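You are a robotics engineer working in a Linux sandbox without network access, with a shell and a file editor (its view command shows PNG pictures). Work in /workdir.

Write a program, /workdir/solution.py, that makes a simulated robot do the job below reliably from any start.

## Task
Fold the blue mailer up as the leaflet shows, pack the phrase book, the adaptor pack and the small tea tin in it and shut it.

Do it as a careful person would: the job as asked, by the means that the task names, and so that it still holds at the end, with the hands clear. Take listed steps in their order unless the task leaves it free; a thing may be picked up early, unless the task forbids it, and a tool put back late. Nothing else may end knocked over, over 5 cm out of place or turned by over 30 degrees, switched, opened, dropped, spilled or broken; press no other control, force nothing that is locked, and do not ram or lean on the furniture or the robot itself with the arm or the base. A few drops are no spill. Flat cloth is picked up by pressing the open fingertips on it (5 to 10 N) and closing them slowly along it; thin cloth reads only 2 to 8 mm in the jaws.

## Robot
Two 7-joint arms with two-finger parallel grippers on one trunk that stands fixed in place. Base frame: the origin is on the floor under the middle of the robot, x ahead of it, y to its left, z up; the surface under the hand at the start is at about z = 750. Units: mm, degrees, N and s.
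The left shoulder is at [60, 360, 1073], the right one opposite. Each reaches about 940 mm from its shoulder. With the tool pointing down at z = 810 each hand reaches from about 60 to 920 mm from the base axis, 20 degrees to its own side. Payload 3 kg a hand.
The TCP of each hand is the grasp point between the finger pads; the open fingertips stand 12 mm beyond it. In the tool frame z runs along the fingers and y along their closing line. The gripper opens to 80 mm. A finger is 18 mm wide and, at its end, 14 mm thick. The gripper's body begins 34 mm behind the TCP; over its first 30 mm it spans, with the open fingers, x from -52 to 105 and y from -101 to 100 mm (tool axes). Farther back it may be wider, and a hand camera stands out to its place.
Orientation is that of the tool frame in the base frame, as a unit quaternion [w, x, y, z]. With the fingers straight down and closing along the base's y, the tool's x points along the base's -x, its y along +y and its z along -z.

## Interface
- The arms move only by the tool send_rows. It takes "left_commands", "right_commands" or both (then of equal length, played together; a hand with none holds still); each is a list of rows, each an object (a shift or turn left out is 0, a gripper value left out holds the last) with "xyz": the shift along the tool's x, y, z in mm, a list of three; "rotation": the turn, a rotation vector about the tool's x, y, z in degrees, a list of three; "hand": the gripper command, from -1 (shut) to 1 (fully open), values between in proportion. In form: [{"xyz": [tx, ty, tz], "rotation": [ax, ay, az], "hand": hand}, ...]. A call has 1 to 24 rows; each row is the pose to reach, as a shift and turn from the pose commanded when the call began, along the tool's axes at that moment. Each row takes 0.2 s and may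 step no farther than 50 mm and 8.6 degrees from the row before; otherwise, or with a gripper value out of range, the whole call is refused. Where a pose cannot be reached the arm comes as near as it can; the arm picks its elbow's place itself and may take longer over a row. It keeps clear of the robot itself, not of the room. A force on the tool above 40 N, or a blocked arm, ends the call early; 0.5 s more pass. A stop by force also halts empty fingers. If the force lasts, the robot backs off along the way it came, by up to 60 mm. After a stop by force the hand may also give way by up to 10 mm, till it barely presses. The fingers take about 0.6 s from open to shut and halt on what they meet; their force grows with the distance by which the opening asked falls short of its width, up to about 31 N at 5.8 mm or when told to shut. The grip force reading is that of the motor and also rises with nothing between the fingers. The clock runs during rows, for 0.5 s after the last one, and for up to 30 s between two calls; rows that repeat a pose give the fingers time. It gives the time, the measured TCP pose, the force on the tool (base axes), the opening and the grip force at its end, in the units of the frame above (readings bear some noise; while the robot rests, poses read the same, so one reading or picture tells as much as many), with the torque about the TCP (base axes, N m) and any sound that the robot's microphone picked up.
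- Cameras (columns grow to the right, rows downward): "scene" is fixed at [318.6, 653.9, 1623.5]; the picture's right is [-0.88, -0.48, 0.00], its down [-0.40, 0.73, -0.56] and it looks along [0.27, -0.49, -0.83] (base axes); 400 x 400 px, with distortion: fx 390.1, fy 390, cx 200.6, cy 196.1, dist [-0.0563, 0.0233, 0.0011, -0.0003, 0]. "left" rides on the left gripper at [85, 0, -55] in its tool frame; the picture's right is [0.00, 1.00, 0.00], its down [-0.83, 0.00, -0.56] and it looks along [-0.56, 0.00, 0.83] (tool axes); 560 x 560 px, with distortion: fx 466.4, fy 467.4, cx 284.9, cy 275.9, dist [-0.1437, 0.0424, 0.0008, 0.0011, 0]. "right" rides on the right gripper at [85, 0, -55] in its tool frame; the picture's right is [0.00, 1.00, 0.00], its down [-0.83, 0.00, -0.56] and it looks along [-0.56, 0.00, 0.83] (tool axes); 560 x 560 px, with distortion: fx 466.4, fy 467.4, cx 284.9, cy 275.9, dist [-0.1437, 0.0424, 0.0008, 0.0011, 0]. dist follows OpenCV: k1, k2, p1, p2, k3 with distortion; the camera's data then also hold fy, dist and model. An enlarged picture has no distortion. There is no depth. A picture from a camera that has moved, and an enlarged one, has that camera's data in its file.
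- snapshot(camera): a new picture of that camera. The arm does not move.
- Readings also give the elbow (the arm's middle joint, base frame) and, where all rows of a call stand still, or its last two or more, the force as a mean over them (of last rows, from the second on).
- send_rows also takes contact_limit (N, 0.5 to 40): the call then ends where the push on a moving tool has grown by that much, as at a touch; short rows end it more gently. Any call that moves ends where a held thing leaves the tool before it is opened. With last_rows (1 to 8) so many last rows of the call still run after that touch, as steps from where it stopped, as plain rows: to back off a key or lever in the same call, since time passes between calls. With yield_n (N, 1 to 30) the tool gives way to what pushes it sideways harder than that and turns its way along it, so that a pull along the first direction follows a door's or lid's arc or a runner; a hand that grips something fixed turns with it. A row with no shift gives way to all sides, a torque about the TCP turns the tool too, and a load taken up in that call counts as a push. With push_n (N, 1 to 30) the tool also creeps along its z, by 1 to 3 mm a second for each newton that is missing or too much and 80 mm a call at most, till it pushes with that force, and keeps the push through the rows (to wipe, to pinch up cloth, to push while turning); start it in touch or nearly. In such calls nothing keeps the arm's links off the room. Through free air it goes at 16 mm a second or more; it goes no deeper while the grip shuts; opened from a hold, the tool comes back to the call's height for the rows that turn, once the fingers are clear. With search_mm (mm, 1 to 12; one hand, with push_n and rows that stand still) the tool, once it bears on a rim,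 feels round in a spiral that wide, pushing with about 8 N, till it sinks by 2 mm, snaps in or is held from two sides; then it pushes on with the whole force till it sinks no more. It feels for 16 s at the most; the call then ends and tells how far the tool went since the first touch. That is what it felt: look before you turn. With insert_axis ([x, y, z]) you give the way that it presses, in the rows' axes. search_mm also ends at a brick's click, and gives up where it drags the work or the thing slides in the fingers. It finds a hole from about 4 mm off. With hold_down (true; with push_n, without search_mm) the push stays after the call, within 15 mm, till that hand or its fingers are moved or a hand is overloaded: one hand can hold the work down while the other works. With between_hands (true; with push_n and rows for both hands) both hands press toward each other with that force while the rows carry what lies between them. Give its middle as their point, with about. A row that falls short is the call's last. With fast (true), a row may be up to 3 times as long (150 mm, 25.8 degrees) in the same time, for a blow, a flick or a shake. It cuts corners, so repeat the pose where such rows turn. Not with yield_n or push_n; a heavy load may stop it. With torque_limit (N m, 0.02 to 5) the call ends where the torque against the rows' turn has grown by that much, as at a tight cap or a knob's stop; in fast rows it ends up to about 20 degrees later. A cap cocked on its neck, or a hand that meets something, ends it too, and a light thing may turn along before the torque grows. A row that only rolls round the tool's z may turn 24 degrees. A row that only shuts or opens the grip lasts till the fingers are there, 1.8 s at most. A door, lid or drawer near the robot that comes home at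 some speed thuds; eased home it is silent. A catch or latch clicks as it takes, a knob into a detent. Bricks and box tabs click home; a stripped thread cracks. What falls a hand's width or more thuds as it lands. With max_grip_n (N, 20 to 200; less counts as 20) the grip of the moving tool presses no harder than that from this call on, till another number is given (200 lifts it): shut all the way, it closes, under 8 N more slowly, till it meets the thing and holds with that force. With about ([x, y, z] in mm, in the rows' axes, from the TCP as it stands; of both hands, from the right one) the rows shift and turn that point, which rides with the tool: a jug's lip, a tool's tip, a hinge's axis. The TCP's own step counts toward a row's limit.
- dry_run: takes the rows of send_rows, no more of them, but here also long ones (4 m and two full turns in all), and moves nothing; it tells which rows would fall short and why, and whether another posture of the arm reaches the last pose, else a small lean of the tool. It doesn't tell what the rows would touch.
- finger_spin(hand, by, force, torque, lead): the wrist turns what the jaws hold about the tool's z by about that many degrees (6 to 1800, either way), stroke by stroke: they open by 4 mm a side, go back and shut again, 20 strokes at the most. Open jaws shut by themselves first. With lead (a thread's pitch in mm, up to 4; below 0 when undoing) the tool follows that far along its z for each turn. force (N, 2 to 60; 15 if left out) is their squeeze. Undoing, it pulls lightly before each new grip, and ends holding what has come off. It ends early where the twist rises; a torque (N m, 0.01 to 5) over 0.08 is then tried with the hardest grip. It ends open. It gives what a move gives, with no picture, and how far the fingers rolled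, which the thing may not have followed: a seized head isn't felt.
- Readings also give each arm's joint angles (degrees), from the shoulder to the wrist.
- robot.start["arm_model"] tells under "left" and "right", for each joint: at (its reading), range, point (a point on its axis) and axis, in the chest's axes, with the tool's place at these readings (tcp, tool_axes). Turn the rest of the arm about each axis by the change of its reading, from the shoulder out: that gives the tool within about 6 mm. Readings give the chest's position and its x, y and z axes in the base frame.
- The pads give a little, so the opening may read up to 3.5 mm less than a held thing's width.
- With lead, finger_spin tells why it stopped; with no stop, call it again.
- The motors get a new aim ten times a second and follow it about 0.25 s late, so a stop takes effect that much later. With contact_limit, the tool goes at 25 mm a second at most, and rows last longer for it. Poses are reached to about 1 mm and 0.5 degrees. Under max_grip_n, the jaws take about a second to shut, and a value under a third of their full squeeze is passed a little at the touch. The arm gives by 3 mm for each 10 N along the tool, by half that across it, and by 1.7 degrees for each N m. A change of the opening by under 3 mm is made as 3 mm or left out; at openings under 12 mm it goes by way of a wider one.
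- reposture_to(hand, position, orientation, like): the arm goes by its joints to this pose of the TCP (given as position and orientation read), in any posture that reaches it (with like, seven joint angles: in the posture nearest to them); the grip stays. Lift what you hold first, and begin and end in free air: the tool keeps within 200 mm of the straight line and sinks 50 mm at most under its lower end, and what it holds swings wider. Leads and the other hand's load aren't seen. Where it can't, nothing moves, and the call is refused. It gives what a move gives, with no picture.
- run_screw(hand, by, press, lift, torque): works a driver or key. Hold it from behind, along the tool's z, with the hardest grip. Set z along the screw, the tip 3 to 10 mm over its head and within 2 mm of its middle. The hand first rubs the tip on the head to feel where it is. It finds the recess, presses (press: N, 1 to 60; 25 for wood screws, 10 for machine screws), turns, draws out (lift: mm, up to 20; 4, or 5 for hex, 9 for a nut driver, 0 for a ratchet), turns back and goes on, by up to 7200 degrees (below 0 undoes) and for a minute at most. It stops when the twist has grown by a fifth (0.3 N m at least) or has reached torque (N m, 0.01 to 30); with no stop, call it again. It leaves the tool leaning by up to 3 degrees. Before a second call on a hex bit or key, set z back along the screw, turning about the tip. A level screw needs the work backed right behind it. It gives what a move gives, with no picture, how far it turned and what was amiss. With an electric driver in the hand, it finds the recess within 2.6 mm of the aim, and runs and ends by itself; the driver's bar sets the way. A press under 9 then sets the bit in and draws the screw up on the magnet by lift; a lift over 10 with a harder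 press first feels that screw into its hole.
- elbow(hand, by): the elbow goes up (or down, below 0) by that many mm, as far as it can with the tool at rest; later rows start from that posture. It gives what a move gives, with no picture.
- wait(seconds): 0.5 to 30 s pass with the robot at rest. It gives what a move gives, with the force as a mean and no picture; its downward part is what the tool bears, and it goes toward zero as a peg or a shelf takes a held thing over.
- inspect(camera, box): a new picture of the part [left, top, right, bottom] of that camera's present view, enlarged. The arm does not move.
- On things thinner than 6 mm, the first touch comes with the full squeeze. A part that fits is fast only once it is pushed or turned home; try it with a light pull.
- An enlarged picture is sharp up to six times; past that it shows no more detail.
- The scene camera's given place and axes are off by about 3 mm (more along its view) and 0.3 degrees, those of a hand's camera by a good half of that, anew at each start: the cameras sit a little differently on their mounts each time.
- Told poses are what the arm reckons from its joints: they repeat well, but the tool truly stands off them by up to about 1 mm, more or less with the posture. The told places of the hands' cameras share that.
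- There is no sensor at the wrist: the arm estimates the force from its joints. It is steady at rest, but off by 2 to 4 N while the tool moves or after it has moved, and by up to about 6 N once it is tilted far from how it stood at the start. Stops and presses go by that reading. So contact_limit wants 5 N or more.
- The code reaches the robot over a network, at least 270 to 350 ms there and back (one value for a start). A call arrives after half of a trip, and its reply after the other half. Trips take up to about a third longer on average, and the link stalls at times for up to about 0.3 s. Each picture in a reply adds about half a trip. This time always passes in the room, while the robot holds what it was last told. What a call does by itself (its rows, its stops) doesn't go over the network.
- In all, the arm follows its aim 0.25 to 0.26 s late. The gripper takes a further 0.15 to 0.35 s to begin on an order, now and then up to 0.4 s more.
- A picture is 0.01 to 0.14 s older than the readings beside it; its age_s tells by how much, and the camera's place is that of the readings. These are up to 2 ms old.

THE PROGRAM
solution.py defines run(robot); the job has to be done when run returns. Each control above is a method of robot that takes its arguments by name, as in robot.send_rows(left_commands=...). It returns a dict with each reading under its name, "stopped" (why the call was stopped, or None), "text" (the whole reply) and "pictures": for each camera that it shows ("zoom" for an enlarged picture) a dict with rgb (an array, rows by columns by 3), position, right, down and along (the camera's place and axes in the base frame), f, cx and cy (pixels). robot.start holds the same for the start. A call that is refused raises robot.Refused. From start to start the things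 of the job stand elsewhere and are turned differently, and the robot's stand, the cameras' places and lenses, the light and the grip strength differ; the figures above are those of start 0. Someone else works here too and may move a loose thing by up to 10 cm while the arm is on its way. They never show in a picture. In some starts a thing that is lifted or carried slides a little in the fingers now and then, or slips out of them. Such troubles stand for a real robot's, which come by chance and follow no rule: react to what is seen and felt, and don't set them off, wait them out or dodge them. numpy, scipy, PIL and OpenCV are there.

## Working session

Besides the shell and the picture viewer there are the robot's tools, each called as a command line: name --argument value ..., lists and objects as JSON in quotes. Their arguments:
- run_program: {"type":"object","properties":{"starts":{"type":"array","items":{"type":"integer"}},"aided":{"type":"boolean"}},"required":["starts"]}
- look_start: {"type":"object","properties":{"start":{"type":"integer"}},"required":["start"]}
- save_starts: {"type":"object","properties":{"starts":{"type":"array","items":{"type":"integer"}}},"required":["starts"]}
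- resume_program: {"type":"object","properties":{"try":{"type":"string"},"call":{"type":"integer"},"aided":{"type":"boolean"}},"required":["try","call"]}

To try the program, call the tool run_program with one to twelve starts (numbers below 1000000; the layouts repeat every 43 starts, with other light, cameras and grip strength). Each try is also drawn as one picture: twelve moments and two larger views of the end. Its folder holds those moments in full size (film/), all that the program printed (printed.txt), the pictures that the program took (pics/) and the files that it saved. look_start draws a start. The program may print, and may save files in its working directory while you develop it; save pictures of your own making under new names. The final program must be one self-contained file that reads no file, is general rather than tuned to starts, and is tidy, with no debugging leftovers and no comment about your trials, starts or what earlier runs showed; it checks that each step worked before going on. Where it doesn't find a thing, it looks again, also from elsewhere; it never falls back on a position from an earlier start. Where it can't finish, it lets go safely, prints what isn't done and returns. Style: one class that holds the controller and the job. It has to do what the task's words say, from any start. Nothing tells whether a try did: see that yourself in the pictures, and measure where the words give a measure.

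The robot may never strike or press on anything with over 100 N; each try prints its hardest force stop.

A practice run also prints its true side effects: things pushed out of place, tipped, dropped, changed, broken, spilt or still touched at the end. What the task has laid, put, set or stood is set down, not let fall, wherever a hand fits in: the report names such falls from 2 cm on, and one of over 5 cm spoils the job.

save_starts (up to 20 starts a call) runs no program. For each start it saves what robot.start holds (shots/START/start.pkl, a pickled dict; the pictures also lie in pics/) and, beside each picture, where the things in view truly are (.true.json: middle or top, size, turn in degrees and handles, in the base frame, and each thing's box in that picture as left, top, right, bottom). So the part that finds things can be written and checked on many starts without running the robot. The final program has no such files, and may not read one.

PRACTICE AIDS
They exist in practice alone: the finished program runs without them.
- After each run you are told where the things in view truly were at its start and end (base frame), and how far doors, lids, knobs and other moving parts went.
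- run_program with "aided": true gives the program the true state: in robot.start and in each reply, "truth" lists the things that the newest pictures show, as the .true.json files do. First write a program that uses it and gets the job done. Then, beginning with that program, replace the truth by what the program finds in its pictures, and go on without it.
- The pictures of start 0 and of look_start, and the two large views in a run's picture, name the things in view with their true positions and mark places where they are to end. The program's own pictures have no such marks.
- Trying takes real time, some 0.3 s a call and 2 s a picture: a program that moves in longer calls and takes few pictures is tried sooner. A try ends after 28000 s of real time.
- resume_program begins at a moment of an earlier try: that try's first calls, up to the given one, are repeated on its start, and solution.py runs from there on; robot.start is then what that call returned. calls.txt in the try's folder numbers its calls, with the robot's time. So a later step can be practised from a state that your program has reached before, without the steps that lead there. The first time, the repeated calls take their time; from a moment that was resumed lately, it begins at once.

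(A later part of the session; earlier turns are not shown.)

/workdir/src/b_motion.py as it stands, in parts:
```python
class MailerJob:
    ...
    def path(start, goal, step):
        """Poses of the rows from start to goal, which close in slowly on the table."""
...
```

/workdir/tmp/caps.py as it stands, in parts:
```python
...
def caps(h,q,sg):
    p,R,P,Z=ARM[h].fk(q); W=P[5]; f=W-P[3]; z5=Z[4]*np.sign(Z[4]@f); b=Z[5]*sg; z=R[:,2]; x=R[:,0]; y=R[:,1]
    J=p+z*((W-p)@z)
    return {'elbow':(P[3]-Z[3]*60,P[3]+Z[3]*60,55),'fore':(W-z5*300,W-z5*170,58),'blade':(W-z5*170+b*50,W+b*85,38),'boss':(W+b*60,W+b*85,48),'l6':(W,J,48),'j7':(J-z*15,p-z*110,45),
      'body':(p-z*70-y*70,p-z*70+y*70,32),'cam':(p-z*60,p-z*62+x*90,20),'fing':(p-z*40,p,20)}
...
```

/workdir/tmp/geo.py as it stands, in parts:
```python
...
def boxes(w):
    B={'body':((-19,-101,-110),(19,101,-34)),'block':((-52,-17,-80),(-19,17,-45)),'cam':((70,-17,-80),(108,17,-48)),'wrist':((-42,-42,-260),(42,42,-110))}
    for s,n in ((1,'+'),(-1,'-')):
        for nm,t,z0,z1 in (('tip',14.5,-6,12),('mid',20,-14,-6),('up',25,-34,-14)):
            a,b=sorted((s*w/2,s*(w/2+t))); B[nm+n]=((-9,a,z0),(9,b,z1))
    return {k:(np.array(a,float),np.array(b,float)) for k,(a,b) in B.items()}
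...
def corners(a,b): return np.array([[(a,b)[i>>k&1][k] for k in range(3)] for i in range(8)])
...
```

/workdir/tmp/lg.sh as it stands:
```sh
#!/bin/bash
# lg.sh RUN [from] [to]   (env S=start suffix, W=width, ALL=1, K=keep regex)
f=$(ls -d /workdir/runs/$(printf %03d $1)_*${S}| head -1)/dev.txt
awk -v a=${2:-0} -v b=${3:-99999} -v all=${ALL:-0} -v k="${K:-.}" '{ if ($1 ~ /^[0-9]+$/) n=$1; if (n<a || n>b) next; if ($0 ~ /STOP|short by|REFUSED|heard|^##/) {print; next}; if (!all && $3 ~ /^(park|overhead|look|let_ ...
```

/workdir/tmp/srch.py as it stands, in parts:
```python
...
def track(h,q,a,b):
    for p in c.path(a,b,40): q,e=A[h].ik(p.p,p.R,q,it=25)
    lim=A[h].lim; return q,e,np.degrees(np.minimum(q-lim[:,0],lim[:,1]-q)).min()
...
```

run_program --starts '[0,1,2,3]' --aided true

```text
start 0: the program ran to its end; ended at 683 s after 323 calls; force stops 0; side effects: none; picture: runs/091_start0/film.png
truly, at the start (base frame, mm): blue mailer middle [520.0, 200.0, 751.0], turned -53.0 degrees; phrase book middle [525.0, -335.0, 762.0], turned -173.0 degrees; blue mailer inside top [523.0, 203.0, 753.0], turned -53.0 degrees; adaptor pack middle [518.0, -240.0, 763.0], turned 180.0 degrees; small tea tin middle [513.0, -158.0, 762.0], turned -176.0 degrees; gift tray middle [520.0, -258.0, 754.0], turned -176.0 degrees; blue mailer back wall middle [588.0, 252.0, 751.0], turned to -0.0 degrees (shut 90.0, open 0.0); blue mailer left back ear middle [518.0, 343.0, 751.0], turned to 0.0 degrees (shut 90.0, open 0.0); blue mailer lid middle [656.0, 302.0, 751.0], turned to -0.0 degrees (shut 90.0, open 0.0); blue mailer right back ear middle [656.0, 159.0, 751.0], turned to 0.0 degrees (shut 90.0, open 0.0); blue mailer left outer wall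 middle [446.0, 298.0, 751.0], turned to -0.0 degrees (shut 90.0, open 0.0); blue mailer right outer wall middle [593.0, 102.0, 751.0], turned to -0.0 degrees (shut 90.0, open 0.0); blue mailer front wall middle [452.0, 149.0, 751.0], turned to 0.0 degrees (shut 90.0, open 0.0); blue mailer left lid wing middle [594.0, 385.0, 751.0], turned to 0.0 degrees (shut 90.0, open 0.0); blue mailer left wall top middle [427.0, 324.0, 751.0], turned to 0.0 degrees (shut 90.0, open 0.0); blue mailer right lid wing middle [718.0, 220.0, 751.0], turned to 0.0 degrees (shut 90.0, open 0.0)
truly, at the end (base frame, mm): blue mailer middle [461.0, 204.0, 751.0], turned -83.0 degrees; phrase book middle [525.0, -335.0, 762.0], turned -173.0 degrees; blue mailer inside top [465.0, 205.0, 753.0], turned -83.0 degrees; adaptor pack middle [518.0, -240.0, 763.0], turned 180.0 degrees; small tea tin middle [513.0, -158.0, 762.0], turned -176.0 degrees; blue mailer left lid wing middle [516.0, 303.0, 868.0], turned to 64.0 degrees (shut 90.0, open 0.0); blue mailer tuck flap middle [552.0, 215.0, 924.0], turned to 71.5 degrees (shut 90.0, open 0.0); blue mailer left wall top middle [450.0, 294.0, 810.0], turned to 89.1 degrees (shut 90.0, open 0.0); blue mailer lid middle [543.0, 214.0, 858.0], turned to -29.5 degrees (shut 90.0, open 0.0); blue mailer left outer wall middle [450.0, 297.0, 781.0], turned to 89.5 degrees (shut 90.0, open 0.0); blue mailer left back ear middle [481.0, 297.0, 779.0], turned to 89.5 degrees (shut 90.0, open 0.0); blue mailer left inner wall middle [451.0, 290.0, 781.0], turned to 90.2 degrees (shut 90.0, open 0.0); gift tray middle [520.0, -258.0, 754.0], turned -176.0 degrees; blue mailer back wall middle [516.0, 211.0, 781.0], turned to 90.6 degrees (shut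 90.0, open 0.0); blue mailer front wall middle [404.0, 198.0, 780.0], turned to 89.5 degrees (shut 90.0, open 0.0); blue mailer right lid wing middle [537.0, 121.0, 868.0], turned to 64.0 degrees (shut 90.0, open 0.0)
truly, parts that move: blue mailer back wall turns from 90 (shut) to 0 (open) degrees: -0 at the start, -0 to 143.6 on the way, 90.6 at the end; blue mailer left back ear turns from 90 (shut) to 0 (open) degrees: 0 at the start, -16.6 to 141.2 on the way, 89.5 at the end; blue mailer lid turns from 90 (shut) to 0 (open) degrees: -0 at the start, -65.2 to 43.6 on the way, -29.5 at the end; blue mailer right back ear turns from 90 (shut) to 0 (open) degrees: 0 at the start, -16.6 to 142.4 on the way, 89.5 at the end; blue mailer left outer wall turns from 90 (shut) to 0 (open) degrees: -0 at the start, -0.2 to 90.4 on the way, 89.5 at the end; blue mailer right outer wall turns from 90 (shut) to 0 (open) degrees: -0 at the start, -0 to 90.4 on the way, 89.5 at the end; blue mailer front wall turns from 90 (shut) to 0 (open) degrees: 0 at the start, 0 to 144.2 on the way, 89.5 at the end; blue mailer left lid wing turns from 90 (shut) to 0 (open) degrees: 0 at the start, 0 to 112 on the way, 64 at the end
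fold the tuck: a pose is out of reach
fold the tuck: a pose is out of reach
fold the tuck: a pose is out of reach
fold the tuck: a pose is out of reach
Not done: could not fold the tuck, nor do what follows it.
calls 323 time 683.0

start 1: the program ran to its end; ended at 708 s after 337 calls; force stops 0; side effects: none; picture: runs/091_start1/film.png
truly, at the start (base frame, mm): blue mailer middle [365.0, 106.0, 751.0], turned -79.0 degrees; phrase book middle [593.0, -183.0, 762.0], turned -59.0 degrees; blue mailer inside top [369.0, 107.0, 753.0], turned -79.0 degrees; adaptor pack middle [508.0, -228.0, 763.0], turned -66.0 degrees; small tea tin middle [436.0, -266.0, 762.0], turned -62.0 degrees; blue mailer tuck flap middle [610.0, 155.0, 751.0], turned to -0.0 degrees (shut 90.0, open 0.0); blue mailer left lid wing middle [512.0, 241.0, 751.0], turned to 0.0 degrees (shut 90.0, open 0.0); blue mailer lid middle [532.0, 139.0, 751.0], turned to -0.0 degrees (shut 90.0, open 0.0); gift tray middle [524.0, -219.0, 754.0], turned -62.0 degrees; leaflet middle [835.0, 245.0, 883.0], turned -85.0 degrees; blue mailer back wall middle [449.0, 123.0, 751.0], turned to -0.0 degrees (shut 90.0, open 0.0); blue mailer left back ear middle [425.0, 235.0, 751.0], turned to 0.0 degrees (shut 90.0, open 0.0); blue mailer right lid wing middle [553.0, 38.0, 751.0], turned to 0.0 degrees (shut 90.0, open 0.0); blue mailer right back ear middle [471.0, 10.0, 751.0], turned to 0.0 degrees (shut 90.0, open 0.0); blue mailer left outer wall middle [341.0, 226.0, 751.0], turned to -0.0 degrees (shut 90.0, open 0.0); blue mailer left wall top middle [335.0, 258.0, 751.0], turned to 0.0 degrees (shut 90.0, open 0.0)
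truly, at the end (base frame, mm): blue mailer middle [431.0, 203.0, 751.0], turned -82.0 degrees; phrase book middle [593.0, -183.0, 762.0], turned -59.0 degrees; blue mailer inside top [435.0, 203.0, 753.0], turned -82.0 degrees; adaptor pack middle [508.0, -228.0, 763.0], turned -66.0 degrees; small tea tin middle [436.0, -266.0, 762.0], turned -62.0 degrees; blue mailer left lid wing middle [485.0, 302.0, 868.0], turned to 64.1 degrees (shut 90.0, open 0.0); blue mailer tuck flap middle [522.0, 215.0, 924.0], turned to 71.2 degrees (shut 90.0, open 0.0); blue mailer left wall top middle [419.0, 292.0, 809.0], turned to 92.6 degrees (shut 90.0, open 0.0); blue mailer lid middle [513.0, 214.0, 858.0], turned to -29.7 degrees (shut 90.0, open 0.0); blue mailer left back ear middle [450.0, 296.0, 779.0], turned to 89.5 degrees (shut 90.0, open 0.0); blue mailer left outer wall middle [419.0, 295.0, 781.0], turned to 89.5 degrees (shut 90.0, open 0.0); blue mailer left inner wall middle [420.0, 288.0, 781.0], turned to 86.6 degrees (shut 90.0, open 0.0); blue mailer left front ear middle [388.0, 288.0, 779.0], turned to 89.5 degrees (shut 90.0, open 0.0); gift tray middle [524.0, -219.0, 754.0], turned -62.0 degrees; blue mailer back wall middle [487.0, 210.0, 781.0], turned to 90.6 degrees (shut 90.0, open 0.0); blue mailer right lid wing middle [509.0, 121.0, 868.0], turned to 64.2 degrees (shut 90.0, open 0.0)
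truly, parts that move: blue mailer tuck flap turns from 90 (shut) to 0 (open) degrees: -0 at the start, -35 to 122.1 on the way, 71.2 at the end; blue mailer left lid wing turns from 90 (shut) to 0 (open) degrees: 0 at the start, 0 to 112.1 on the way, 64.1 at the end; blue mailer lid turns from 90 (shut) to 0 (open) degrees: -0 at the start, -65.3 to 42.3 on the way, -29.7 at the end; blue mailer back wall turns from 90 (shut) to 0 (open) degrees: -0 at the start, -0 to 144.1 on the way, 90.6 at the end; blue mailer left back ear turns from 90 (shut) to 0 (open) degrees: 0 at the start, -17.9 to 139.6 on the way, 89.5 at the end; blue mailer right lid wing turns from 90 (shut) to 0 (open) degrees: 0 at the start, -9.6 to 112.2 on the way, 64.2 at the end; blue mailer right back ear turns from 90 (shut) to 0 (open) degrees: 0 at the start, -17.9 to 142.1 on the way, 89.5 at the end; blue mailer left outer wall turns from 90 (shut) to 0 (open) degrees: -0 at the start, -0.2 to 90.5 on the way, 89.5 at the end
fold the tuck: a pose is out of reach
fold the tuck: a pose is out of reach
fold the tuck: a pose is out of reach
fold the tuck: a pose is out of reach
Not done: could not fold the tuck, nor do what follows it.
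calls 337 time 708.2

start 2: the program ran to its end; ended at 720 s after 338 calls; force stops 0; side effects: none; picture: runs/091_start2/film.png
truly, at the start (base frame, mm): blue mailer middle [560.0, 148.0, 751.0], turned -39.0 degrees; phrase book middle [589.0, -216.0, 762.0], turned -104.0 degrees; blue mailer inside top [563.0, 151.0, 753.0], turned -39.0 degrees; adaptor pack middle [497.0, -188.0, 763.0], turned -111.0 degrees; small tea tin middle [418.0, -164.0, 762.0], turned -107.0 degrees; gift tray middle [514.0, -193.0, 754.0], turned -107.0 degrees; blue mailer back wall middle [614.0, 215.0, 751.0], turned to -0.0 degrees (shut 90.0, open 0.0); blue mailer lid middle [666.0, 280.0, 751.0], turned to -0.0 degrees (shut 90.0, open 0.0); blue mailer left lid wing middle [586.0, 345.0, 751.0], turned to 0.0 degrees (shut 90.0, open 0.0); blue mailer left back ear middle [523.0, 285.0, 751.0], turned to 0.0 degrees (shut 90.0, open 0.0); blue mailer tuck flap middle [716.0, 343.0, 751.0], turned to -0.0 degrees (shut 90.0, open 0.0); blue mailer left outer wall middle [464.0, 224.0, 751.0], turned to -0.0 degrees (shut 90.0, open 0.0); blue mailer right lid wing middle [747.0, 217.0, 751.0], turned to 0.0 degrees (shut 90.0, open 0.0); blue mailer right back ear middle [703.0, 142.0, 751.0], turned to 0.0 degrees (shut 90.0, open 0.0); blue mailer left wall top middle [439.0, 244.0, 751.0], turned to 0.0 degrees (shut 90.0, open 0.0); blue mailer left inner wall middle [414.0, 264.0, 751.0], turned to 0.0 degrees (shut 90.0, open 0.0)
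truly, at the end (base frame, mm): blue mailer middle [468.0, 205.0, 751.0], turned -83.0 degrees; phrase book middle [589.0, -216.0, 762.0], turned -104.0 degrees; blue mailer inside top [472.0, 205.0, 753.0], turned -83.0 degrees; adaptor pack middle [497.0, -188.0, 763.0], turned -111.0 degrees; small tea tin middle [418.0, -164.0, 762.0], turned -107.0 degrees; blue mailer left lid wing middle [523.0, 303.0, 868.0], turned to 64.0 degrees (shut 90.0, open 0.0); blue mailer tuck flap middle [560.0, 216.0, 924.0], turned to 71.5 degrees (shut 90.0, open 0.0); blue mailer left wall top middle [457.0, 294.0, 810.0], turned to 90.1 degrees (shut 90.0, open 0.0); blue mailer left outer wall middle [457.0, 298.0, 781.0], turned to 89.5 degrees (shut 90.0, open 0.0); blue mailer lid middle [550.0, 215.0, 857.0], turned to -29.8 degrees (shut 90.0, open 0.0); blue mailer left back ear middle [488.0, 298.0, 779.0], turned to 89.5 degrees (shut 90.0, open 0.0); blue mailer left inner wall middle [458.0, 290.0, 781.0], turned to 89.2 degrees (shut 90.0, open 0.0); gift tray middle [514.0, -193.0, 754.0], turned -107.0 degrees; blue mailer back wall middle [524.0, 212.0, 781.0], turned to 90.6 degrees (shut 90.0, open 0.0); blue mailer front wall middle [412.0, 198.0, 780.0], turned to 89.6 degrees (shut 90.0, open 0.0); blue mailer right lid wing middle [545.0, 122.0, 868.0], turned to 64.1 degrees (shut 90.0, open 0.0)
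truly, parts that move: blue mailer back wall turns from 90 (shut) to 0 (open) degrees: -0 at the start, -0 to 143.8 on the way, 90.6 at the end; blue mailer lid turns from 90 (shut) to 0 (open) degrees: -0 at the start, -65.1 to 44.5 on the way, -29.8 at the end; blue mailer left lid wing turns from 90 (shut) to 0 (open) degrees: 0 at the start, 0 to 112.2 on the way, 64 at the end; blue mailer left back ear turns from 90 (shut) to 0 (open) degrees: 0 at the start, -17.2 to 141.3 on the way, 89.5 at the end; blue mailer tuck flap turns from 90 (shut) to 0 (open) degrees: -0 at the start, -32.7 to 122.5 on the way, 71.5 at the end; blue mailer left outer wall turns from 90 (shut) to 0 (open) degrees: -0 at the start, -0.3 to 90.4 on the way, 89.5 at the end; blue mailer right lid wing turns from 90 (shut) to 0 (open) degrees: 0 at the start, -9 to 112 on the way, 64.1 at the end; blue mailer right back ear turns from 90 (shut) to 0 (open) degrees: 0 at the start, -17.2 to 142.5 on the way, 89.5 at the end
fold the tuck: a pose is out of reach
fold the tuck: a pose is out of reach
fold the tuck: a pose is out of reach
fold the tuck: a pose is out of reach
Not done: could not fold the tuck, nor do what follows it.
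calls 338 time 720.2

start 3: the program ran to its end; ended at 861 s after 406 calls; force stops 0; side effects: none; picture: runs/091_start3/film.png
truly, at the start (base frame, mm): blue mailer middle [530.0, 103.0, 751.0], turned -24.0 degrees; phrase book middle [611.0, -318.0, 762.0], turned -174.0 degrees; blue mailer inside top [532.0, 107.0, 753.0], turned -24.0 degrees; adaptor pack middle [606.0, -222.0, 763.0], turned 179.0 degrees; small tea tin middle [602.0, -140.0, 762.0], turned -177.0 degrees; blue mailer back wall middle [564.0, 182.0, 751.0], turned to -0.0 degrees (shut 90.0, open 0.0); blue mailer lid middle [598.0, 259.0, 751.0], turned to -0.0 degrees (shut 90.0, open 0.0); blue mailer right lid wing middle [693.0, 218.0, 751.0], turned to 0.0 degrees (shut 90.0, open 0.0); blue mailer right back ear middle [669.0, 134.0, 751.0], turned to 0.0 degrees (shut 90.0, open 0.0); blue mailer tuck flap middle [630.0, 332.0, 751.0], turned to -0.0 degrees (shut 90.0, open 0.0); blue mailer left lid wing middle [504.0, 301.0, 751.0], turned to 0.0 degrees (shut 90.0, open 0.0); blue mailer right outer wall middle [642.0, 54.0, 751.0], turned to -0.0 degrees (shut 90.0, open 0.0); blue mailer left back ear middle [459.0, 226.0, 751.0], turned to 0.0 degrees (shut 90.0, open 0.0); blue mailer right wall top middle [672.0, 41.0, 751.0], turned to 0.0 degrees (shut 90.0, open 0.0); blue mailer right inner wall middle [701.0, 29.0, 751.0], turned to 0.0 degrees (shut 90.0, open 0.0); blue mailer left outer wall middle [418.0, 152.0, 751.0], turned to -0.0 degrees (shut 90.0, open 0.0)
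truly, at the end (base frame, mm): blue mailer middle [461.0, 212.0, 751.0], turned -82.0 degrees; gift tray middle [607.0, -240.0, 754.0], turned -177.0 degrees; blue mailer left wall top middle [449.0, 301.0, 809.0], turned to 92.8 degrees (shut 90.0, open 0.0); blue mailer right wall top middle [473.0, 122.0, 810.0], turned to 88.3 degrees (shut 90.0, open 0.0); blue mailer left outer wall middle [448.0, 304.0, 781.0], turned to 89.5 degrees (shut 90.0, open 0.0); blue mailer right outer wall middle [473.0, 119.0, 781.0], turned to 89.5 degrees (shut 90.0, open 0.0); blue mailer left inner wall middle [449.0, 297.0, 781.0], turned to 86.5 degrees (shut 90.0, open 0.0); blue mailer left lid wing middle [451.0, 292.0, 786.0], turned to 92.6 degrees (shut 90.0, open 0.0); blue mailer right inner wall middle [472.0, 126.0, 781.0], turned to 91.0 degrees (shut 90.0, open 0.0); blue mailer right lid wing middle [472.0, 132.0, 786.0], turned to 92.9 degrees (shut 90.0, open 0.0)
truly, parts that move: blue mailer back wall turns from 90 (shut) to 0 (open) degrees: -0 at the start, -0 to 144.5 on the way, 91.2 at the end; blue mailer lid turns from 90 (shut) to 0 (open) degrees: -0 at the start, -65.4 to 91.2 on the way, 91.2 at the end; blue mailer right lid wing turns from 90 (shut) to 0 (open) degrees: 0 at the start, -9 to 158.3 on the way, 92.9 at the end; blue mailer right back ear turns from 90 (shut) to 0 (open) degrees: 0 at the start, -19 to 141.5 on the way, 89.5 at the end; blue mailer tuck flap turns from 90 (shut) to 0 (open) degrees: -0 at the start, -34.4 to 122.9 on the way, 88.3 at the end; blue mailer left lid wing turns from 90 (shut) to 0 (open) degrees: 0 at the start, 0 to 159.8 on the way, 92.6 at the end; blue mailer right outer wall turns from 90 (shut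) to 0 (open) degrees: -0 at the start, -0 to 90.4 on the way, 89.5 at the end; blue mailer left back ear turns from 90 (shut) to 0 (open) degrees: 0 at the start, -19 to 141.4 on the way, 89.5 at the end
The mailer is folded, packed and shut.
calls 406 time 861.2
```

```bash
cd /workdir; for s in 0 1 2; do echo == $s; S=start$s W=230 ALL=1 tmp/lg.sh 91 | grep -n "fold the tuck" -A16 | head -22 | grep -v "look:\|park"; done
```

```text
== 0
295:## fold the tuck after call 282 1,-13,-9,139,10,56,-104 67,35,-10,116,43,21,-77
296-283 614s roll_tuck:1061 L4 e-2,1,0 F0,-1,2 w49.8 g0 rF-1,-3,5 | 2,-1,1,0,0 fw=89 bw=89 tf=-15 rlw=64
297-284 616s roll_tuck:1062 L5 e1,0,0 F0,-3,3 w49.8 g0 rF0,-3,5 | 2,-1,1,0,0 fw=89 bw=89 l=-10 tf=-15 llw=64
298-285 618s grip:296<pinch:301 L1 e1,0,0 F0,-3,3 w2.4 g31 rF0,-3,5 | 2,-1,1,0,0 fw=89 bw=89 l=-9 tf=-14 llw=64
299-286 626s roll_tuck:1066 L24 e2,-1,2 F-1,2,4 w2.4 g31 rF2,-3,5 | 2,-1,0,-1,0 fw=89 bw=88 l=-65 tf=122 llw=64
300-287 632s wait:305<roll_tuck:1067 wait rF2,-3,7 | 2,-1,0,-1,0 fw=89 bw=88 l=-65 tf=122 llw=64
301-288 635s roll_tuck:1068 L11 e1,0,0 F-1,2,2 w2.4 g30 rF1,-2,4 | 2,-1,1,-1,0 fw=90 bw=91 l=-18 tf=74 llw=64
302-289 638s wait:305<roll_tuck:1069 wait rF2,-3,5 | 2,-1,1,-1,0 fw=90 bw=91 l=-18 tf=74 llw=64
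303-290 639s grip:296<roll_tuck:1070 L1 e1,-1,0 F1,2,2 w20.4 g0 rF1,-3,4 | 2,-1,1,0,0 fw=90 bw=91 l=-24 tf=74 llw=64
304-291 641s roll_tuck:1071 L4 e1,-1,0 F0,0,0 w20.4 g0 rF0,-3,4 | 2,-1,1,0,0 fw=90 bw=91
306-293 644s back_off:1284 L1 e0,0,0 F1,-1,1 w57.3 g0 rF1,-3,5 | 2,-1,1,0,0 fw=90 bw=91
308-295 647s back_off:1284 L1 e0,0,0 F1,0,0 w60.3 g0 rF0,-3,4 | 2,-1,1,0,0 fw=90 bw=91
310-297 649s let_go:627<back_off:1282 R1 e0,0,0 F0,-3,5 w2.9 g31 | 2,-1,1,0,0 fw=90 bw=91
311-298 651s grip:296<let_go:629 R1 e0,0,0 F-1,-2,-1 w24.9 g0 | 2,-1,0,0,0 fw=90 bw=91
== 1
311:## fold the tuck after call 293 3,-18,-12,144,8,56,-103 59,33,0,121,35,16,-71
312-294 634s roll_tuck:1061 L4 e-1,0,-1 F-1,3,1 w49.8 g0 rF0,1,6 | 1,0,1,0,0 fw=89 bw=90 tf=-15 rlw=64
313-295 637s roll_tuck:1062 L5 e0,0,0 F-1,2,2 w49.8 g0 rF-1,1,6 | 1,0,1,0,0 fw=89 bw=90 l=-15 tf=-15 llw=64
314-296 638s grip:296<pinch:301 L1 e0,0,0 F0,1,2 w2.3 g36 rF-1,1,6 | 1,0,1,0,0 fw=89 bw=90 l=-15 tf=-15 llw=64
315-297 647s roll_tuck:1066 L24 e1,-1,2 F1,5,4 w2.3 g37 rF-1,1,7 | 1,1,0,-1,0 fw=89 bw=88 l=-65 tf=122 llw=64
316-298 653s wait:305<roll_tuck:1067 wait lF3,4,3 rF-1,0,7 | 1,0,0,-1,0 fw=89 bw=88 l=-65 tf=122 llw=64
317-299 656s roll_tuck:1068 L11 e1,0,0 F-3,4,2 w2.3 g37 rF-1,0,6 | 1,1,1,-1,0 fw=90 bw=91 l=-18 tf=74 llw=64
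318-300 659s wait:305<roll_tuck:1069 wait lF-3,4,2 rF-1,1,6 | 1,1,1,-1,1 fw=90 bw=91 l=-18 tf=74 llw=64
319-301 660s grip:296<roll_tuck:1070 L1 e1,0,0 F1,4,2 w20.5 g0 rF-1,0,7 | 1,0,1,0,0 fw=90 bw=91 l=-24 tf=73 llw=64
320-302 663s roll_tuck:1071 L4 e1,0,0 F2,3,-1 w20.5 g0 rF-2,1,6 | 1,0,1,0,0 fw=90 bw=91
322-304 666s back_off:1284 L1 e0,0,0 F0,2,0 w57.4 g0 rF-1,1,7 | 1,0,1,0,0 fw=90 bw=91
324-306 668s back_off:1284 L1 e0,0,0 F0,2,1 w60.4 g0 rF1,1,8 | 1,0,1,0,0 fw=90 bw=91
326-308 671s let_go:627<back_off:1282 R1 e0,0,0 F-2,2,5 w3.0 g37 | 1,0,1,0,0 fw=90 bw=91
327-309 673s grip:296<let_go:629 R1 e0,0,0 F-1,2,1 w24.8 g0 | 1,0,0,0,0 fw=90 bw=91
== 2
308:## fold the tuck after call 294 17,-13,-25,137,6,56,-100 58,35,-2,116,35,19,-73
309-295 646s roll_tuck:1061 L4 e1,0,0 F-1,0,-2 w49.9 g0 rF1,0,9 | 1,0,1,0,0 fw=89 bw=90 tf=-16 rlw=64
310-296 648s roll_tuck:1062 L5 e-1,-1,0 F-2,0,-2 w49.9 g0 rF0,1,7 | 1,0,1,0,0 fw=89 bw=90 l=-16 tf=-16 llw=64
311-297 650s grip:296<pinch:301 L1 e-1,-1,0 F-1,0,-2 w2.4 g24 rF2,0,8 | 1,0,1,0,0 fw=89 bw=90 l=-15 tf=-15 llw=64
312-298 658s roll_tuck:1066 L24 e1,-1,2 F-1,4,2 w2.4 g24 rF2,1,8 | 2,0,0,0,0 fw=89 bw=88 l=-65 tf=122 llw=64
313-299 664s wait:305<roll_tuck:1067 wait rF1,1,9 | 2,0,0,0,0 fw=89 bw=88 l=-65 tf=122 llw=64
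314-300 667s roll_tuck:1068 L11 e-1,0,0 F-3,4,-1 w2.4 g24 rF1,1,7 | 1,0,1,0,1 fw=90 bw=91 l=-18 tf=74 llw=64
315-301 670s wait:305<roll_tuck:1069 wait lF-3,4,-2 rF1,1,7 | 1,0,1,0,1 fw=90 bw=91 l=-18 tf=74 llw=64
316-302 672s grip:296<roll_tuck:1070 L1 e-1,-1,0 F-1,3,-2 w20.5 g0 rF0,1,8 | 1,0,1,0,1 fw=90 bw=91 l=-25 tf=74 llw=64
317-303 673s roll_tuck:1071 L4 e-1,0,-1 F-1,3,-2 w20.5 g0 rF2,1,6 | 0,-1,1,0,1 fw=90 bw=91
319-305 676s back_off:1284 L1 e0,0,0 F-1,0,-1 w57.4 g0 rF1,2,7 | 1,0,1,0,1 fw=90 bw=91
321-307 679s back_off:1284 L1 e0,0,0 F0,0,-1 w60.5 g0 rF2,1,8 | 1,0,1,0,1 fw=90 bw=91
323-309 682s let_go:627<back_off:1282 R1 e0,0,0 F1,1,7 w2.9 g24 | 1,0,1,0,1 fw=90 bw=91
324-310 684s grip:296<let_go:629 R1 e0,0,0 F0,1,2 w24.9 g0 | 0,-1,0,0,0 fw=90 bw=91
```

```bash
cd /workdir && for s in 0 1 2; do grep "short by" runs/091_start$s/dev.txt | cut -c1-330 | head -4; done; python - <<'E'
import pickle
for s in (0,3):
    tr=pickle.load(open(f'/workdir/runs/091_start{s}/track.pkl','rb'))
    for t in tr:
        if t['goal']=='fold the tuck' and (s==3 or t['n']<300): print(s,t['n'],t['chain'][0],[round(v) for v in t['reading']['left_joint angles']],[round(v) for v in t['reading']['left_elbow']],[round(v) for v in t['reading']['left_position']])
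E
```

```text
292 643s look:549<roll_tuck:1072  L8 e37,-32,-14 F1,-1,1 w57.3 g0 rF-2,-2,3 | 2,-1,1,-0,0 fw=90 bw=91 left hand out of reach, approached as far as the arm can: row 5 (row 5: joint 1, 6 at its end (1 is at the shoulder); short by 8.0 mm and 4.0 degrees)
294 646s park:542<back_off:1285  L7 e245,22,1 F1,-0,0 w60.3 g0 rF-1,-2,4 | 2,-1,1,-0,0 fw=90 bw=91 left hand out of reach, approached as far as the arm can: row 1 (row 1: joint 1, 6 at its end (1 is at the shoulder); short by 31.0 mm and 4.0 degrees)
296 648s park:542<back_off:1285  L7 e240,21,-1 F0,-1,1 w63.3 g0 rF0,-3,4 | 2,-1,1,-0,0 fw=90 bw=91 left hand out of reach, approached as far as the arm can: row 1 (row 1: joint 1, 6 at its end (1 is at the shoulder); short by 30.0 mm and 4.0 degrees)
303 660s look:549<look_again:1309  L6 e26,-4,13 F-1,-1,0 w67.3 g0 R6 e165,-64,14 F1,1,-2 w79.8 g0 | 2,-1,0,-0,0 bw=91 l=-30 tf=72 llw=64 rlw=64 left hand out of reach, approached as far as the arm can: row 1 (row 1: joint 1, 6 at its end (1 is at the shoulder); short by 7.0 mm and 6.0 degrees)
303 665s look:549<roll_tuck:1072  L8 e34,-30,-12 F0,2,1 w57.4 g0 rF-1,1,6 | 1,-0,1,0,0 fw=90 bw=91 left hand out of reach, approached as far as the arm can: row 5 (row 5: joint 5, 6 at its end (1 is at the shoulder); short by 5.0 mm and 3.0 degrees)
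305 667s park:542<back_off:1285  L7 e243,-9,2 F-0,2,1 w60.4 g0 rF0,1,6 | 1,-0,1,0,0 fw=90 bw=91 left hand out of reach, approached as far as the arm can: row 1 (row 1: joint 5, 6 at its end (1 is at the shoulder); short by 31.0 mm and 4.0 degrees)
307 670s park:542<back_off:1285  L7 e239,-9,1 F-0,2,2 w63.4 g0 rF-1,1,7 | 1,-0,1,0,0 fw=90 bw=91 left hand out of reach, approached as far as the arm can: row 1 (row 1: joint 5, 6 at its end (1 is at the shoulder); short by 31.0 mm and 4.0 degrees)
314 681s look:549<look_again:1309  L6 e25,-0,14 F1,2,1 w67.7 g0 R6 e166,-40,12 F1,-0,0 w79.9 g0 | 1,-0,0,0,0 bw=91 l=-30 tf=71 llw=64 rlw=64 left hand out of reach, approached as far as the arm can: row 1 (row 1: joint 5, 6 at its end (1 is at the shoulder); short by 7.0 mm and 6.0 degrees)
304 676s look:549<roll_tuck:1072  L8 e35,-33,-13 F-1,0,-2 w57.4 g0 rF1,1,8 | 1,-0,1,-0,1 fw=90 bw=91 left hand out of reach, approached as far as the arm can: row 5 (row 5: joint 1, 6 at its end (1 is at the shoulder); short by 9.0 mm and 5.0 degrees)
306 678s park:542<back_off:1285  L7 e246,27,1 F-0,0,-1 w60.5 g0 rF2,1,8 | 1,-0,1,-0,1 fw=90 bw=91 left hand out of reach, approached as far as the arm can: row 1 (row 1: joint 1, 6 at its end (1 is at the shoulder); short by 31.0 mm and 4.0 degrees)
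308 681s park:542<back_off:1285  L7 e241,26,0 F-0,0,-2 w63.6 g0 rF2,1,8 | 1,-0,1,-0,1 fw=90 bw=91 left hand out of reach, approached as far as the arm can: row 1 (row 1: joint 1, 6 at its end (1 is at the shoulder); short by 30.0 mm and 4.0 degrees)
315 693s look:549<look_again:1309  L6 e25,-6,13 F-1,1,-2 w67.5 g0 R6 e163,-70,13 F0,-0,0 w79.9 g0 | 0,-1,0,-0,0 bw=91 l=-30 tf=72 llw=64 rlw=64 left hand out of reach, approached as far as the arm can: row 1 (row 1: joint 1, 6 at its end (1 is at the shoulder); short by 7.0 mm and 6.0 degrees)
0 283 roll_tuck:1061 [8, -7, -3, 134, 22, 54, -90] [104, 357, 1397] [539, 268, 1026]
0 284 roll_tuck:1062 [7, 10, -4, 121, 24, 71, -89] [198, 349, 1369] [551, 267, 962]
0 285 grip:296 [7, 10, -4, 121, 24, 71, -89] [198, 349, 1369] [550, 267, 962]
0 286 roll_tuck:1066 [-81, 66, 74, 144, -160, 38, 18] [184, 642, 1180] [573, 269, 881]
0 287 wait:305 [-81, 66, 74, 144, -160, 38, 18] [184, 642, 1181] [573, 268, 881]
0 288 roll_tuck:1068 [-97, 61, 88, 159, -154, 39, 18] [110, 644, 1226] [500, 260, 942]
0 289 wait:305 [-97, 61, 88, 159, -154, 39, 18] [110, 644, 1226] [500, 260, 942]
0 290 grip:296 [-96, 61, 88, 159, -154, 39, 18] [110, 644, 1226] [500, 260, 942]
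0 291 roll_tuck:1071 [-125, 60, 105, 167, -139, 24, 5] [-25, 621, 1250] [450, 314, 1010]
0 292 look:549 [-164, 5, 152, 132, -153, -33, 56] [115, 385, 1394] [484, 363, 1022]
0 293 back_off:1284 [-164, 5, 152, 132, -153, -32, 56] [115, 385, 1394] [484, 364, 1022]
0 294 park:542 [-164, 5, 151, 132, -154, -33, 56] [115, 386, 1394] [482, 369, 1021]
0 295 back_off:1284 [-164, 5, 151, 132, -154, -33, 56] [115, 386, 1394] [482, 369, 1021]
0 296 park:542 [-164, 5, 151, 132, -154, -33, 56] [115, 386, 1394] [481, 374, 1019]
0 297 let_go:627 [-164, 5, 151, 132, -154, -33, 56] [115, 386, 1394] [481, 374, 1019]
0 298 grip:296 [-164, 5, 151, 132, -154, -33, 56] [115, 386, 1394] [481, 374, 1019]
0 299 let_go:630 [-164, 5, 151, 132, -154, -33, 56] [115, 386, 1394] [481, 374, 1019]
3 287 roll_tuck:1061 [7, -1, -2, 127, 22, 61, -89] [138, 354, 1390] [561, 268, 1024]
3 288 roll_tuck:1062 [5, 16, -3, 113, 24, 77, -87] [228, 350, 1353] [567, 269, 958]
3 289 grip:296 [5, 16, -3, 113, 24, 77, -87] [227, 350, 1353] [567, 269, 959]
3 290 roll_tuck:1066 [-84, 78, 74, 144, -158, 41, 4] [169, 665, 1114] [580, 270, 881]
3 291 wait:305 [-84, 78, 74, 143, -157, 41, 4] [170, 665, 1114] [581, 270, 879]
3 292 roll_tuck:1068 [-97, 74, 84, 159, -153, 45, 4] [104, 674, 1153] [507, 262, 942]
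3 293 wait:305 [-97, 74, 84, 159, -152, 45, 4] [104, 674, 1153] [507, 262, 942]
3 294 grip:296 [-97, 74, 84, 159, -152, 45, 4] [103, 674, 1153] [507, 262, 942]
3 295 roll_tuck:1071 [-122, 65, 101, 167, -137, 28, -2] [-21, 640, 1220] [457, 315, 1008]
3 296 look:549 [-108, 46, 107, 135, -37, 66, -68] [68, 584, 1311] [518, 404, 1035]
3 297 unwind:288 [84, -78, -72, 132, -61, 89, -51] [106, 671, 1162] [519, 404, 1034]
3 298 unwind:292 [26, -14, -34, 137, 3, 56, -99] [72, 406, 1396] [518, 404, 1035]
```

```bash
cd /workdir && export OMP_NUM_THREADS=1 && cat > tmp/t2.py <<'E'
import sys; sys.path.insert(0,'/workdir/tmp')
import numpy as np, caps, geo
A=caps.ARM['left']
for q0 in ([-125,60,105,167,-139,24,5],[-122,65,101,167,-137,28,-2],[-139,27,132,143,-12,57,-86],[-108,46,107,135,-37,66,-68]):
  for q1 in ([26,-14,-34,137,3,56,-99],[84,-78,-72,132,-61,89,-51]):
    out=[]
    for f in np.linspace(0,1,7):
        q=np.radians(np.array(q0)*(1-f)+np.array(q1)*f); p,R,P,Z=A.fk(q)
        low=min((geo.corners(a,b)@R.T+p)[:,2].min() for a,b in geo.boxes(80).values())
        out.append('%.0f,%.0f,%.0f/%.0f'%(*p[:2],p[2]-750,low-750))
    print(*out)
E
python tmp/t2.py; for s in 0 1 2 3; do grep -h "reposture" runs/091_start$s/dev.txt | cut -c1-130; done; for s in 0 1 2 3; do echo $s; grep "^##" runs/091_start$s/dev.txt | sed 's/ after.*//; s/## //' | uniq -c | awk '$1>1'; grep -h FIT runs/091_start$s/dev.txt | awk '{print $5}' | sort -n | head -8 | tr '\n' ' '; done
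```

```text
450,314,260/190 428,299,112/76 385,353,12/-1 382,442,6/-22 427,490,78/48 481,471,182/159 519,406,287/273
450,314,260/190 420,333,68/33 447,466,68/46 526,519,276/237 508,511,478/411 492,526,472/429 518,402,281/267
456,312,258/188 421,290,98/64 366,348,-4/-21 363,441,-8/-40 414,492,67/34 476,472,176/150 519,406,287/273
456,312,258/188 412,327,53/20 433,469,50/32 518,528,257/220 508,517,462/402 492,525,464/422 518,402,281/267
484,402,288/274 475,384,201/176 461,389,148/117 464,409,144/113 484,421,183/157 506,419,242/223 519,406,287/273
484,402,288/274 454,411,175/144 461,454,224/193 471,449,393/376 429,457,531/495 445,503,498/464 518,402,281/267
519,403,283/269 489,364,162/133 458,373,100/64 456,403,102/65 479,422,152/120 504,420,224/203 519,406,287/273
519,403,283/269 486,402,155/123 495,452,213/183 502,456,384/367 461,470,512/478 468,503,476/444 518,402,281/267
297 638s unwind:288<look:551 reposture_to lF-3,1,2 rF1,1,8 -108,46,107,135,-37,66,-68 > 84,-78,-72,132,-61,89,-51 | 1,-2,1,-0,0 fw
328 696s unwind:288<find_gift:1189 reposture_to 84,-12,-71,119,-8,80,17 > 17,-4,-8,119,2,80,8 | -1,-2,0,0,0 fw=90 bw=90 l=-29 tf=7
381 811s unwind:288<look:551 reposture_to -137,26,131,142,-12,57,-87 > 60,-41,-64,141,-30,63,-72 | -3,-5,0,-1,0 l=16 tf=71 llw=93 
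0
      2 bring the blank to the work place
0.75 0.80 0.81 0.83 0.85 0.85 0.85 0.87 1
      3 bring the blank to the work place
0.31 0.72 0.73 0.75 0.79 0.80 0.81 0.82 2
      3 bring the blank to the work place
0.77 0.79 0.85 0.86 0.87 0.87 0.88 0.88 3
      2 bring the blank to the work place
0.69 0.71 0.71 0.71 0.71 0.71 0.71 0.71 
```

```bash
cd /workdir && S=start3 W=150 tmp/lg.sh 91 298 | cut -c1-140 | head -90
```

```text
 FIT 299 l share 0.93 0.7,1.5,-0.0 l=-27/-25 tf=69/74 lwt=90/93 liw=90/86
## pack the phrase book after call 299 26,-14,-34,137,3,56,-99 62,35,-6,115,40,20,-75
301 644s grip:296<let_go:629 lF-3,0,2 R1 e0,-1,0 F0,1,2 w24.9 g0 | 0,-3,0,0,0 fw=90 bw=90
 FIT 305 l share 0.77 0.8,1.5,-0.0 lwt=90/93 liw=90/86 rlw=61/64
306 652s find_gift:1188<pack:1265 R13 e-1,2,2 F0,0,0 w80.0 g0 | -1,-2,0,0,0 fw=90 bw=90 l=-29 tf=72 llw=64 rlw=64
 SPOT 307 phrase book [612.0, -319.0, 189.0] ([611.0, -318.0, 762.0], -174.0, 0)
308 658s pick:1208<pack:1267 R13 e-1,1,0 F0,-1,1 w80.0 g0 | -1,-2,0,0,0 fw=90 bw=90 l=-29 tf=72 llw=64
 SPOT 309 phrase book [613.0, -318.0, 184.0] ([611.0, -318.0, 762.0], -174.0, 0)
310 661s pick:1214<pack:1267 lF-5,2,2 R2 e0,0,0 F0,1,0 w73.9 g0 | -1,-2,0,0,0 fw=90 bw=90 l=-29 tf=72 llw=64
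311 663s feel:282<pick:1215 R6 e0,0,0 F0,0,1 w73.9 g0 | -1,-2,0,0,0 fw=90 bw=90 l=-29 tf=72 llw=64
312 666s grip:296<pick:1218 R1 e0,0,0 F0,1,1 w51.7 g19 | -1,-2,0,0,0 fw=90 bw=90 l=-29 tf=72 llw=64
313 667s pick:1220<pack:1267 lF-3,1,2 R3 e0,0,0 F0,1,-1 w51.7 g19 | -1,-2,0,0,0 fw=90 bw=90 l=-29 tf=72 llw=64
314 670s stow:1250<pack:1268 R11 e0,0,0 F0,0,1 w51.7 g20 | -1,-2,0,0,0 fw=90 l=-29 tf=72 llw=64 rlw=64
 FIT 317 l share 0.73 0.8,1.3,-0.1 lwt=90/93 liw=90/86 rlw=62/64
 FIT 317 l share 0.71 1.1,1.3,-0.1 lwt=90/93 liw=90/86
318 677s stow:1253<pack:1268 R10 e0,1,1 F0,0,-1 w51.7 g19 | -1,-1,0,0,0 fw=90 bw=90 l=-29 tf=72 rlw=64
319 680s feel:282<set_down:1229 R14 e0,1,2 F1,1,0 w51.7 g19 | -1,-1,0,0,0 fw=90 bw=90 l=-29
320 682s grip:296<set_down:1232 R1 e0,1,2 F1,1,1 w60.6 g0 | -1,-1,0,0,0 fw=90 bw=90 l=-29
321 684s set_down:1233<stow:1256 R7 e0,0,1 F0,1,-1 w60.6 g0 | -1,-1,0,0,0 fw=90 bw=90 l=-29 tf=72 rlw=64
 SPOT 322 phrase book [467.0, 172.0, 96.0] ([468.0, 173.0, 761.0], 98.0, 0)
323 687s stow:1259<pack:1268 R5 e0,0,0 F0,0,0 w60.6 g0 | -1,-1,0,0,0 fw=90 l=-29 tf=72 llw=64 rlw=64
## pack the adaptor pack after call 323 25,-17,-33,145,1,51,-97 92,23,-50,128,27,41,16
 FIT 326 l share 0.80 0.8,1.6,-0.0 lwt=90/93 liw=90/86 rlw=62/64
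327 693s find_gift:1188<pack:1265 R9 e-1,2,1 F-1,1,0 w77.7 g0 | -1,-2,0,0,0 fw=90 bw=90 l=-29 tf=72 llw=64 rlw=64
 SPOT 329 adaptor pack [607.0, -222.0, 180.0] ([606.0, -222.0, 763.0], 179.0, 0)
330 701s pick:1208<pack:1267 lF-3,0,3 R12 e0,1,0 F1,0,0 w77.7 g0 | -1,-2,0,0,0 fw=90 bw=90 l=-29 tf=72 llw=64
 SPOT 331 adaptor pack [608.0, -222.0, 180.0] ([606.0, -222.0, 763.0], 179.0, 0)
332 704s pick:1214<pack:1267 R2 e1,-1,0 F1,2,1 w61.8 g0 | -1,-2,0,0,0 fw=90 bw=90 l=-29 tf=72 llw=64
333 706s feel:282<pick:1215 R6 e-1,0,0 F1,0,1 w61.8 g0 | -1,-2,0,0,0 fw=90 bw=90 l=-29 tf=72 llw=64
334 708s grip:296<pick:1218 R1 e-1,0,0 F1,1,1 w38.8 g17 | -1,-2,0,0,0 fw=90 bw=90 l=-29 tf=72 llw=64
335 710s pick:1220<pack:1267 R3 e0,0,-1 F1,1,0 w38.8 g17 | -1,-2,0,0,0 fw=90 bw=90 l=-29 tf=72 llw=64
336 713s stow:1250<pack:1268 lF-4,-1,2 R11 e-1,1,0 F1,2,1 w38.8 g18 | -1,-2,0,0,0 fw=90 l=-29 tf=72 llw=64 rlw=64
 FIT 339 l share 0.72 0.7,1.9,0.1 lwt=90/93 liw=90/86
 FIT 339 l share 0.72 1.1,1.8,0.0 lwt=90/93 liw=90/86
340 720s stow:1253<pack:1268 R12 e-1,2,0 F-1,2,1 w38.8 g18 | -1,-2,0,0,0 fw=90 bw=90 l=-29 tf=72 llw=64
341 723s feel:282<set_down:1229 R14 e-1,2,1 F1,1,2 w38.8 g18 | -1,-2,0,0,0 fw=90 bw=90 l=-29
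342 725s grip:296<set_down:1232 R1 e-1,2,1 F1,0,2 w47.9 g0 | -1,-2,0,0,0 fw=90 bw=90 l=-29
343 727s set_down:1233<stow:1256 lF-4,0,2 R7 e0,2,1 F1,1,0 w47.9 g0 | -1,-2,0,0,0 fw=90 bw=90 l=-29 tf=72 llw=64
 SPOT 344 adaptor pack [462.0, 238.0, 96.0] ([462.0, 238.0, 762.0], 97.0, 0)
345 730s stow:1259<pack:1268 R6 e0,0,0 F-1,0,0 w47.9 g0 | -1,-2,0,0,0 fw=90 l=-29 tf=72 llw=64 rlw=64
## pack the small tea tin after call 345 25,-18,-33,145,0,50,-97 53,15,-11,129,5,37,32
 FIT 348 l share 0.77 1.1,1.3,-0.0 lwt=90/93 liw=90/86
349 736s find_gift:1188<pack:1265 R9 e0,1,-2 F-1,1,0 w79.8 g0 | -1,-1,0,0,0 fw=90 bw=90 l=-29 tf=72 llw=64 rlw=64
 SPOT 350 small tea tin [604.0, -139.0, 0.0] ([602.0, -140.0, 762.0], -177.0, 0)
351 738s pick:1208<pack:1267 R7 e1,0,0 F1,0,2 w79.8 g0 | -1,-1,0,0,0 l=-29 tf=72 llw=64 rlw=64
 SPOT 352 small tea tin [604.0, -141.0, 0.0] ([602.0, -140.0, 762.0], -177.0, 0)
353 740s pick:1214<pack:1267 R2 e0,0,0 F0,1,2 w69.7 g0 | -1,-1,0,0,0 l=-29 tf=72 llw=64 rlw=64
354 743s feel:282<pick:1215 lF-3,2,1 R6 e0,0,2 F0,0,2 w69.7 g0 | -1,-1,0,0,0 l=-29 tf=72 llw=64 STOP row 6 (right hand): the force on the to
355 745s grip:296<pick:1218 R1 e0,0,0 F0,0,2 w46.7 g18 | -1,-1,0,0,0 l=-29 tf=72 llw=64
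356 746s pick:1220<pack:1267 R3 e1,-1,0 F1,1,0 w46.7 g18 | -1,-1,0,0,0 l=-29 tf=72 llw=64 rlw=64
357 748s stow:1250<pack:1268 R6 e1,-1,0 F1,1,1 w46.5 g18 | -1,-1,0,0,0 fw=90 l=-29 tf=72 llw=64 rlw=64
 FIT 360 l share 0.71 1.0,1.3,0.0 lwt=90/93 liw=90/86
 FIT 360 l share 0.71 1.4,1.3,-0.0 lwt=90/93 liw=90/86
361 755s stow:1253<pack:1268 R9 e0,-2,0 F0,1,1 w46.5 g18 | -1,-1,0,0,0 fw=90 bw=90 l=-29 rlw=64
362 758s feel:282<set_down:1229 R11 e1,-1,3 F1,3,2 w46.5 g17 | -1,-1,0,0,0 fw=90 bw=90 l=-29 rlw=64 STOP row 11 (right hand): the force on t
363 760s grip:296<set_down:1232 R1 e0,0,0 F1,2,2 w55.5 g0 | -1,-1,0,0,0 fw=90 bw=90 l=-29 rlw=64
364 762s set_down:1233<stow:1256 R7 e0,-1,0 F1,1,-1 w55.5 g0 | -1,-1,0,0,0 fw=90 bw=90 l=-29 tf=72 llw=64 rlw=64
 SPOT 365 small tea tin [466.0, 175.0, 0.0] ([464.0, 175.0, 777.0], -166.0, 0)
366 764s stow:1259<pack:1268 R5 e-1,0,0 F-1,0,-1 w55.5 g0 | -1,-1,0,0,0 fw=90 l=-29 tf=72 llw=64 rlw=64
## set the wings after call 366 25,-18,-33,145,0,50,-97 57,15,-15,129,7,36,30
 FIT 370 lr share 0.81 -0.3,1.5,-0.3 lwt=90/93 liw=90/86
371 773s set_wings:1099 L12 e0,0,1 F0,-2,2 w39.7 g0 | 0,-1,0,0,0 fw=90 bw=90 l=-29 tf=72 llw=64 rlw=64
372 776s set_wings:1099 R12 e0,0,1 F0,-2,6 w39.7 g0 | 0,-1,0,0,0 l=-29 llw=64 rlw=64
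373 779s set_wings:1101 L12 e0,0,0 F-2,-2,2 w39.9 g0 R12 e0,0,-1 F2,-1,7 w39.9 g1 | 0,-1,0,0,0 bw=90 l=-33 tf=72 llw=120 rlw=120
374 783s set_wings:1102 L7 e0,0,-1 F-1,-3,6 w16.0 g1 R7 e0,0,-1 F1,-2,4 w14.1 g2 | 1,-3,1,0,0 bw=90 l=-30 tf=72 llw=155 rlw=158
375 790s set_wings:1104 L18 e0,0,0 F-1,-1,6 w13.5 g2 R18 e1,0,0 F2,1,5 w14.1 g2 | 0,-6,0,0,0 l=45 llw=160 rlw=157
377 797s set_wings:1106 L6 e0,0,0 F0,-2,3 w13.9 g1 R6 e0,-1,-1 F0,-1,3 w14.1 g2 | -1,-3,2,-1,2 l=19 tf=71 llw=160 rlw=158
378 800s set_wings:1107 L10 e0,0,-1 F2,1,3 w30.6 g0 R10 e0,-1,0 F-1,0,5 w33.1 g0 | -3,-5,0,-1,0 llw=93 rlw=93
379 803s set_wings:1109 L8 e1,0,-1 F-2,-1,1 w39.5 g0 R8 e1,0,-1 F0,1,3 w40.1 g0 | -3,-5,0,-1,0 l=16 tf=71 llw=93 rlw=93
 FIT 384 lr share 0.90 0.9,1.4,0.4 l=18/16 lwt=90/93 liw=90/86 llw=95/93 rlw=94/93
## shut the lid after call 384 32,-22,-39,143,-5,56,-92 41,3,-1,122,10,49,-56
386 820s shut:1136 L14 e0,0,0 F-1,0,3 w59.1 g0 | -1,-1,0,0,0 bw=91 l=16 tf=71 llw=93 rlw=93
387 821s shut:1138 L4 e0,0,0 F-1,0,4 w59.1 g0 | -1,-1,0,0,0 bw=91 l=16 tf=71 llw=93 rlw=93
388 825s shut:1140 R12 e1,1,0 F1,0,0 w47.1 g0 | -1,-1,0,0,0 bw=91 l=16 tf=71 llw=93 rlw=93
389 827s shut:1142 R4 e0,0,0 F0,0,2 w47.1 g0 | -3,0,0,0,0 bw=91 l=17 tf=83 llw=93 rlw=93
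390 830s shut:1146 R10 e0,0,1 F0,0,3 w41.0 g0 | -3,0,0,0,0 fw=90 bw=91 l=45 tf=93 llw=93 rlw=93
391 833s shut:1146 R10 e0,-2,2 F1,-3,7 w30.2 g3 | -3,1,0,0,0 fw=90 bw=91 l=50 tf=119 llw=93 rlw=93
392 836s shut:1146 R10 e1,0,0 F2,-1,3 w30.0 g3 | -3,2,0,1,0 fw=90 bw=91 l=68 tf=121 llw=93 rlw=93
393 838s shut:1147 R7 e0,0,1 F1,2,1 w54.3 g0 | -4,-2,0,2,0 fw=90 bw=91 l=67 tf=104 llw=93 rlw=93
394 841s shut:1148 R12 e0,0,6 F4,-1,13 w54.1 g0 | -5,-2,0,2,0 fw=89 bw=91 l=91 tf=88 llw=93 rlw=93
395 844s shut:1149 R3 e-1,-1,0 F-1,1,2 w54.3 g0 | -5,-2,0,2,0 fw=89 bw=91 l=91 tf=88 llw=93
397 848s shut:1152 L5 e0,0,0 F-1,-1,3 w59.1 g0 | -5,-2,0,2,0 bw=91 l=91 llw=93 rlw=93
 FIT 401 lr share 0.85 -0.2,2.1,-0.5 l=102/91 tf=88/88 lwt=90/93 liw=90/86 llw=95/93
```

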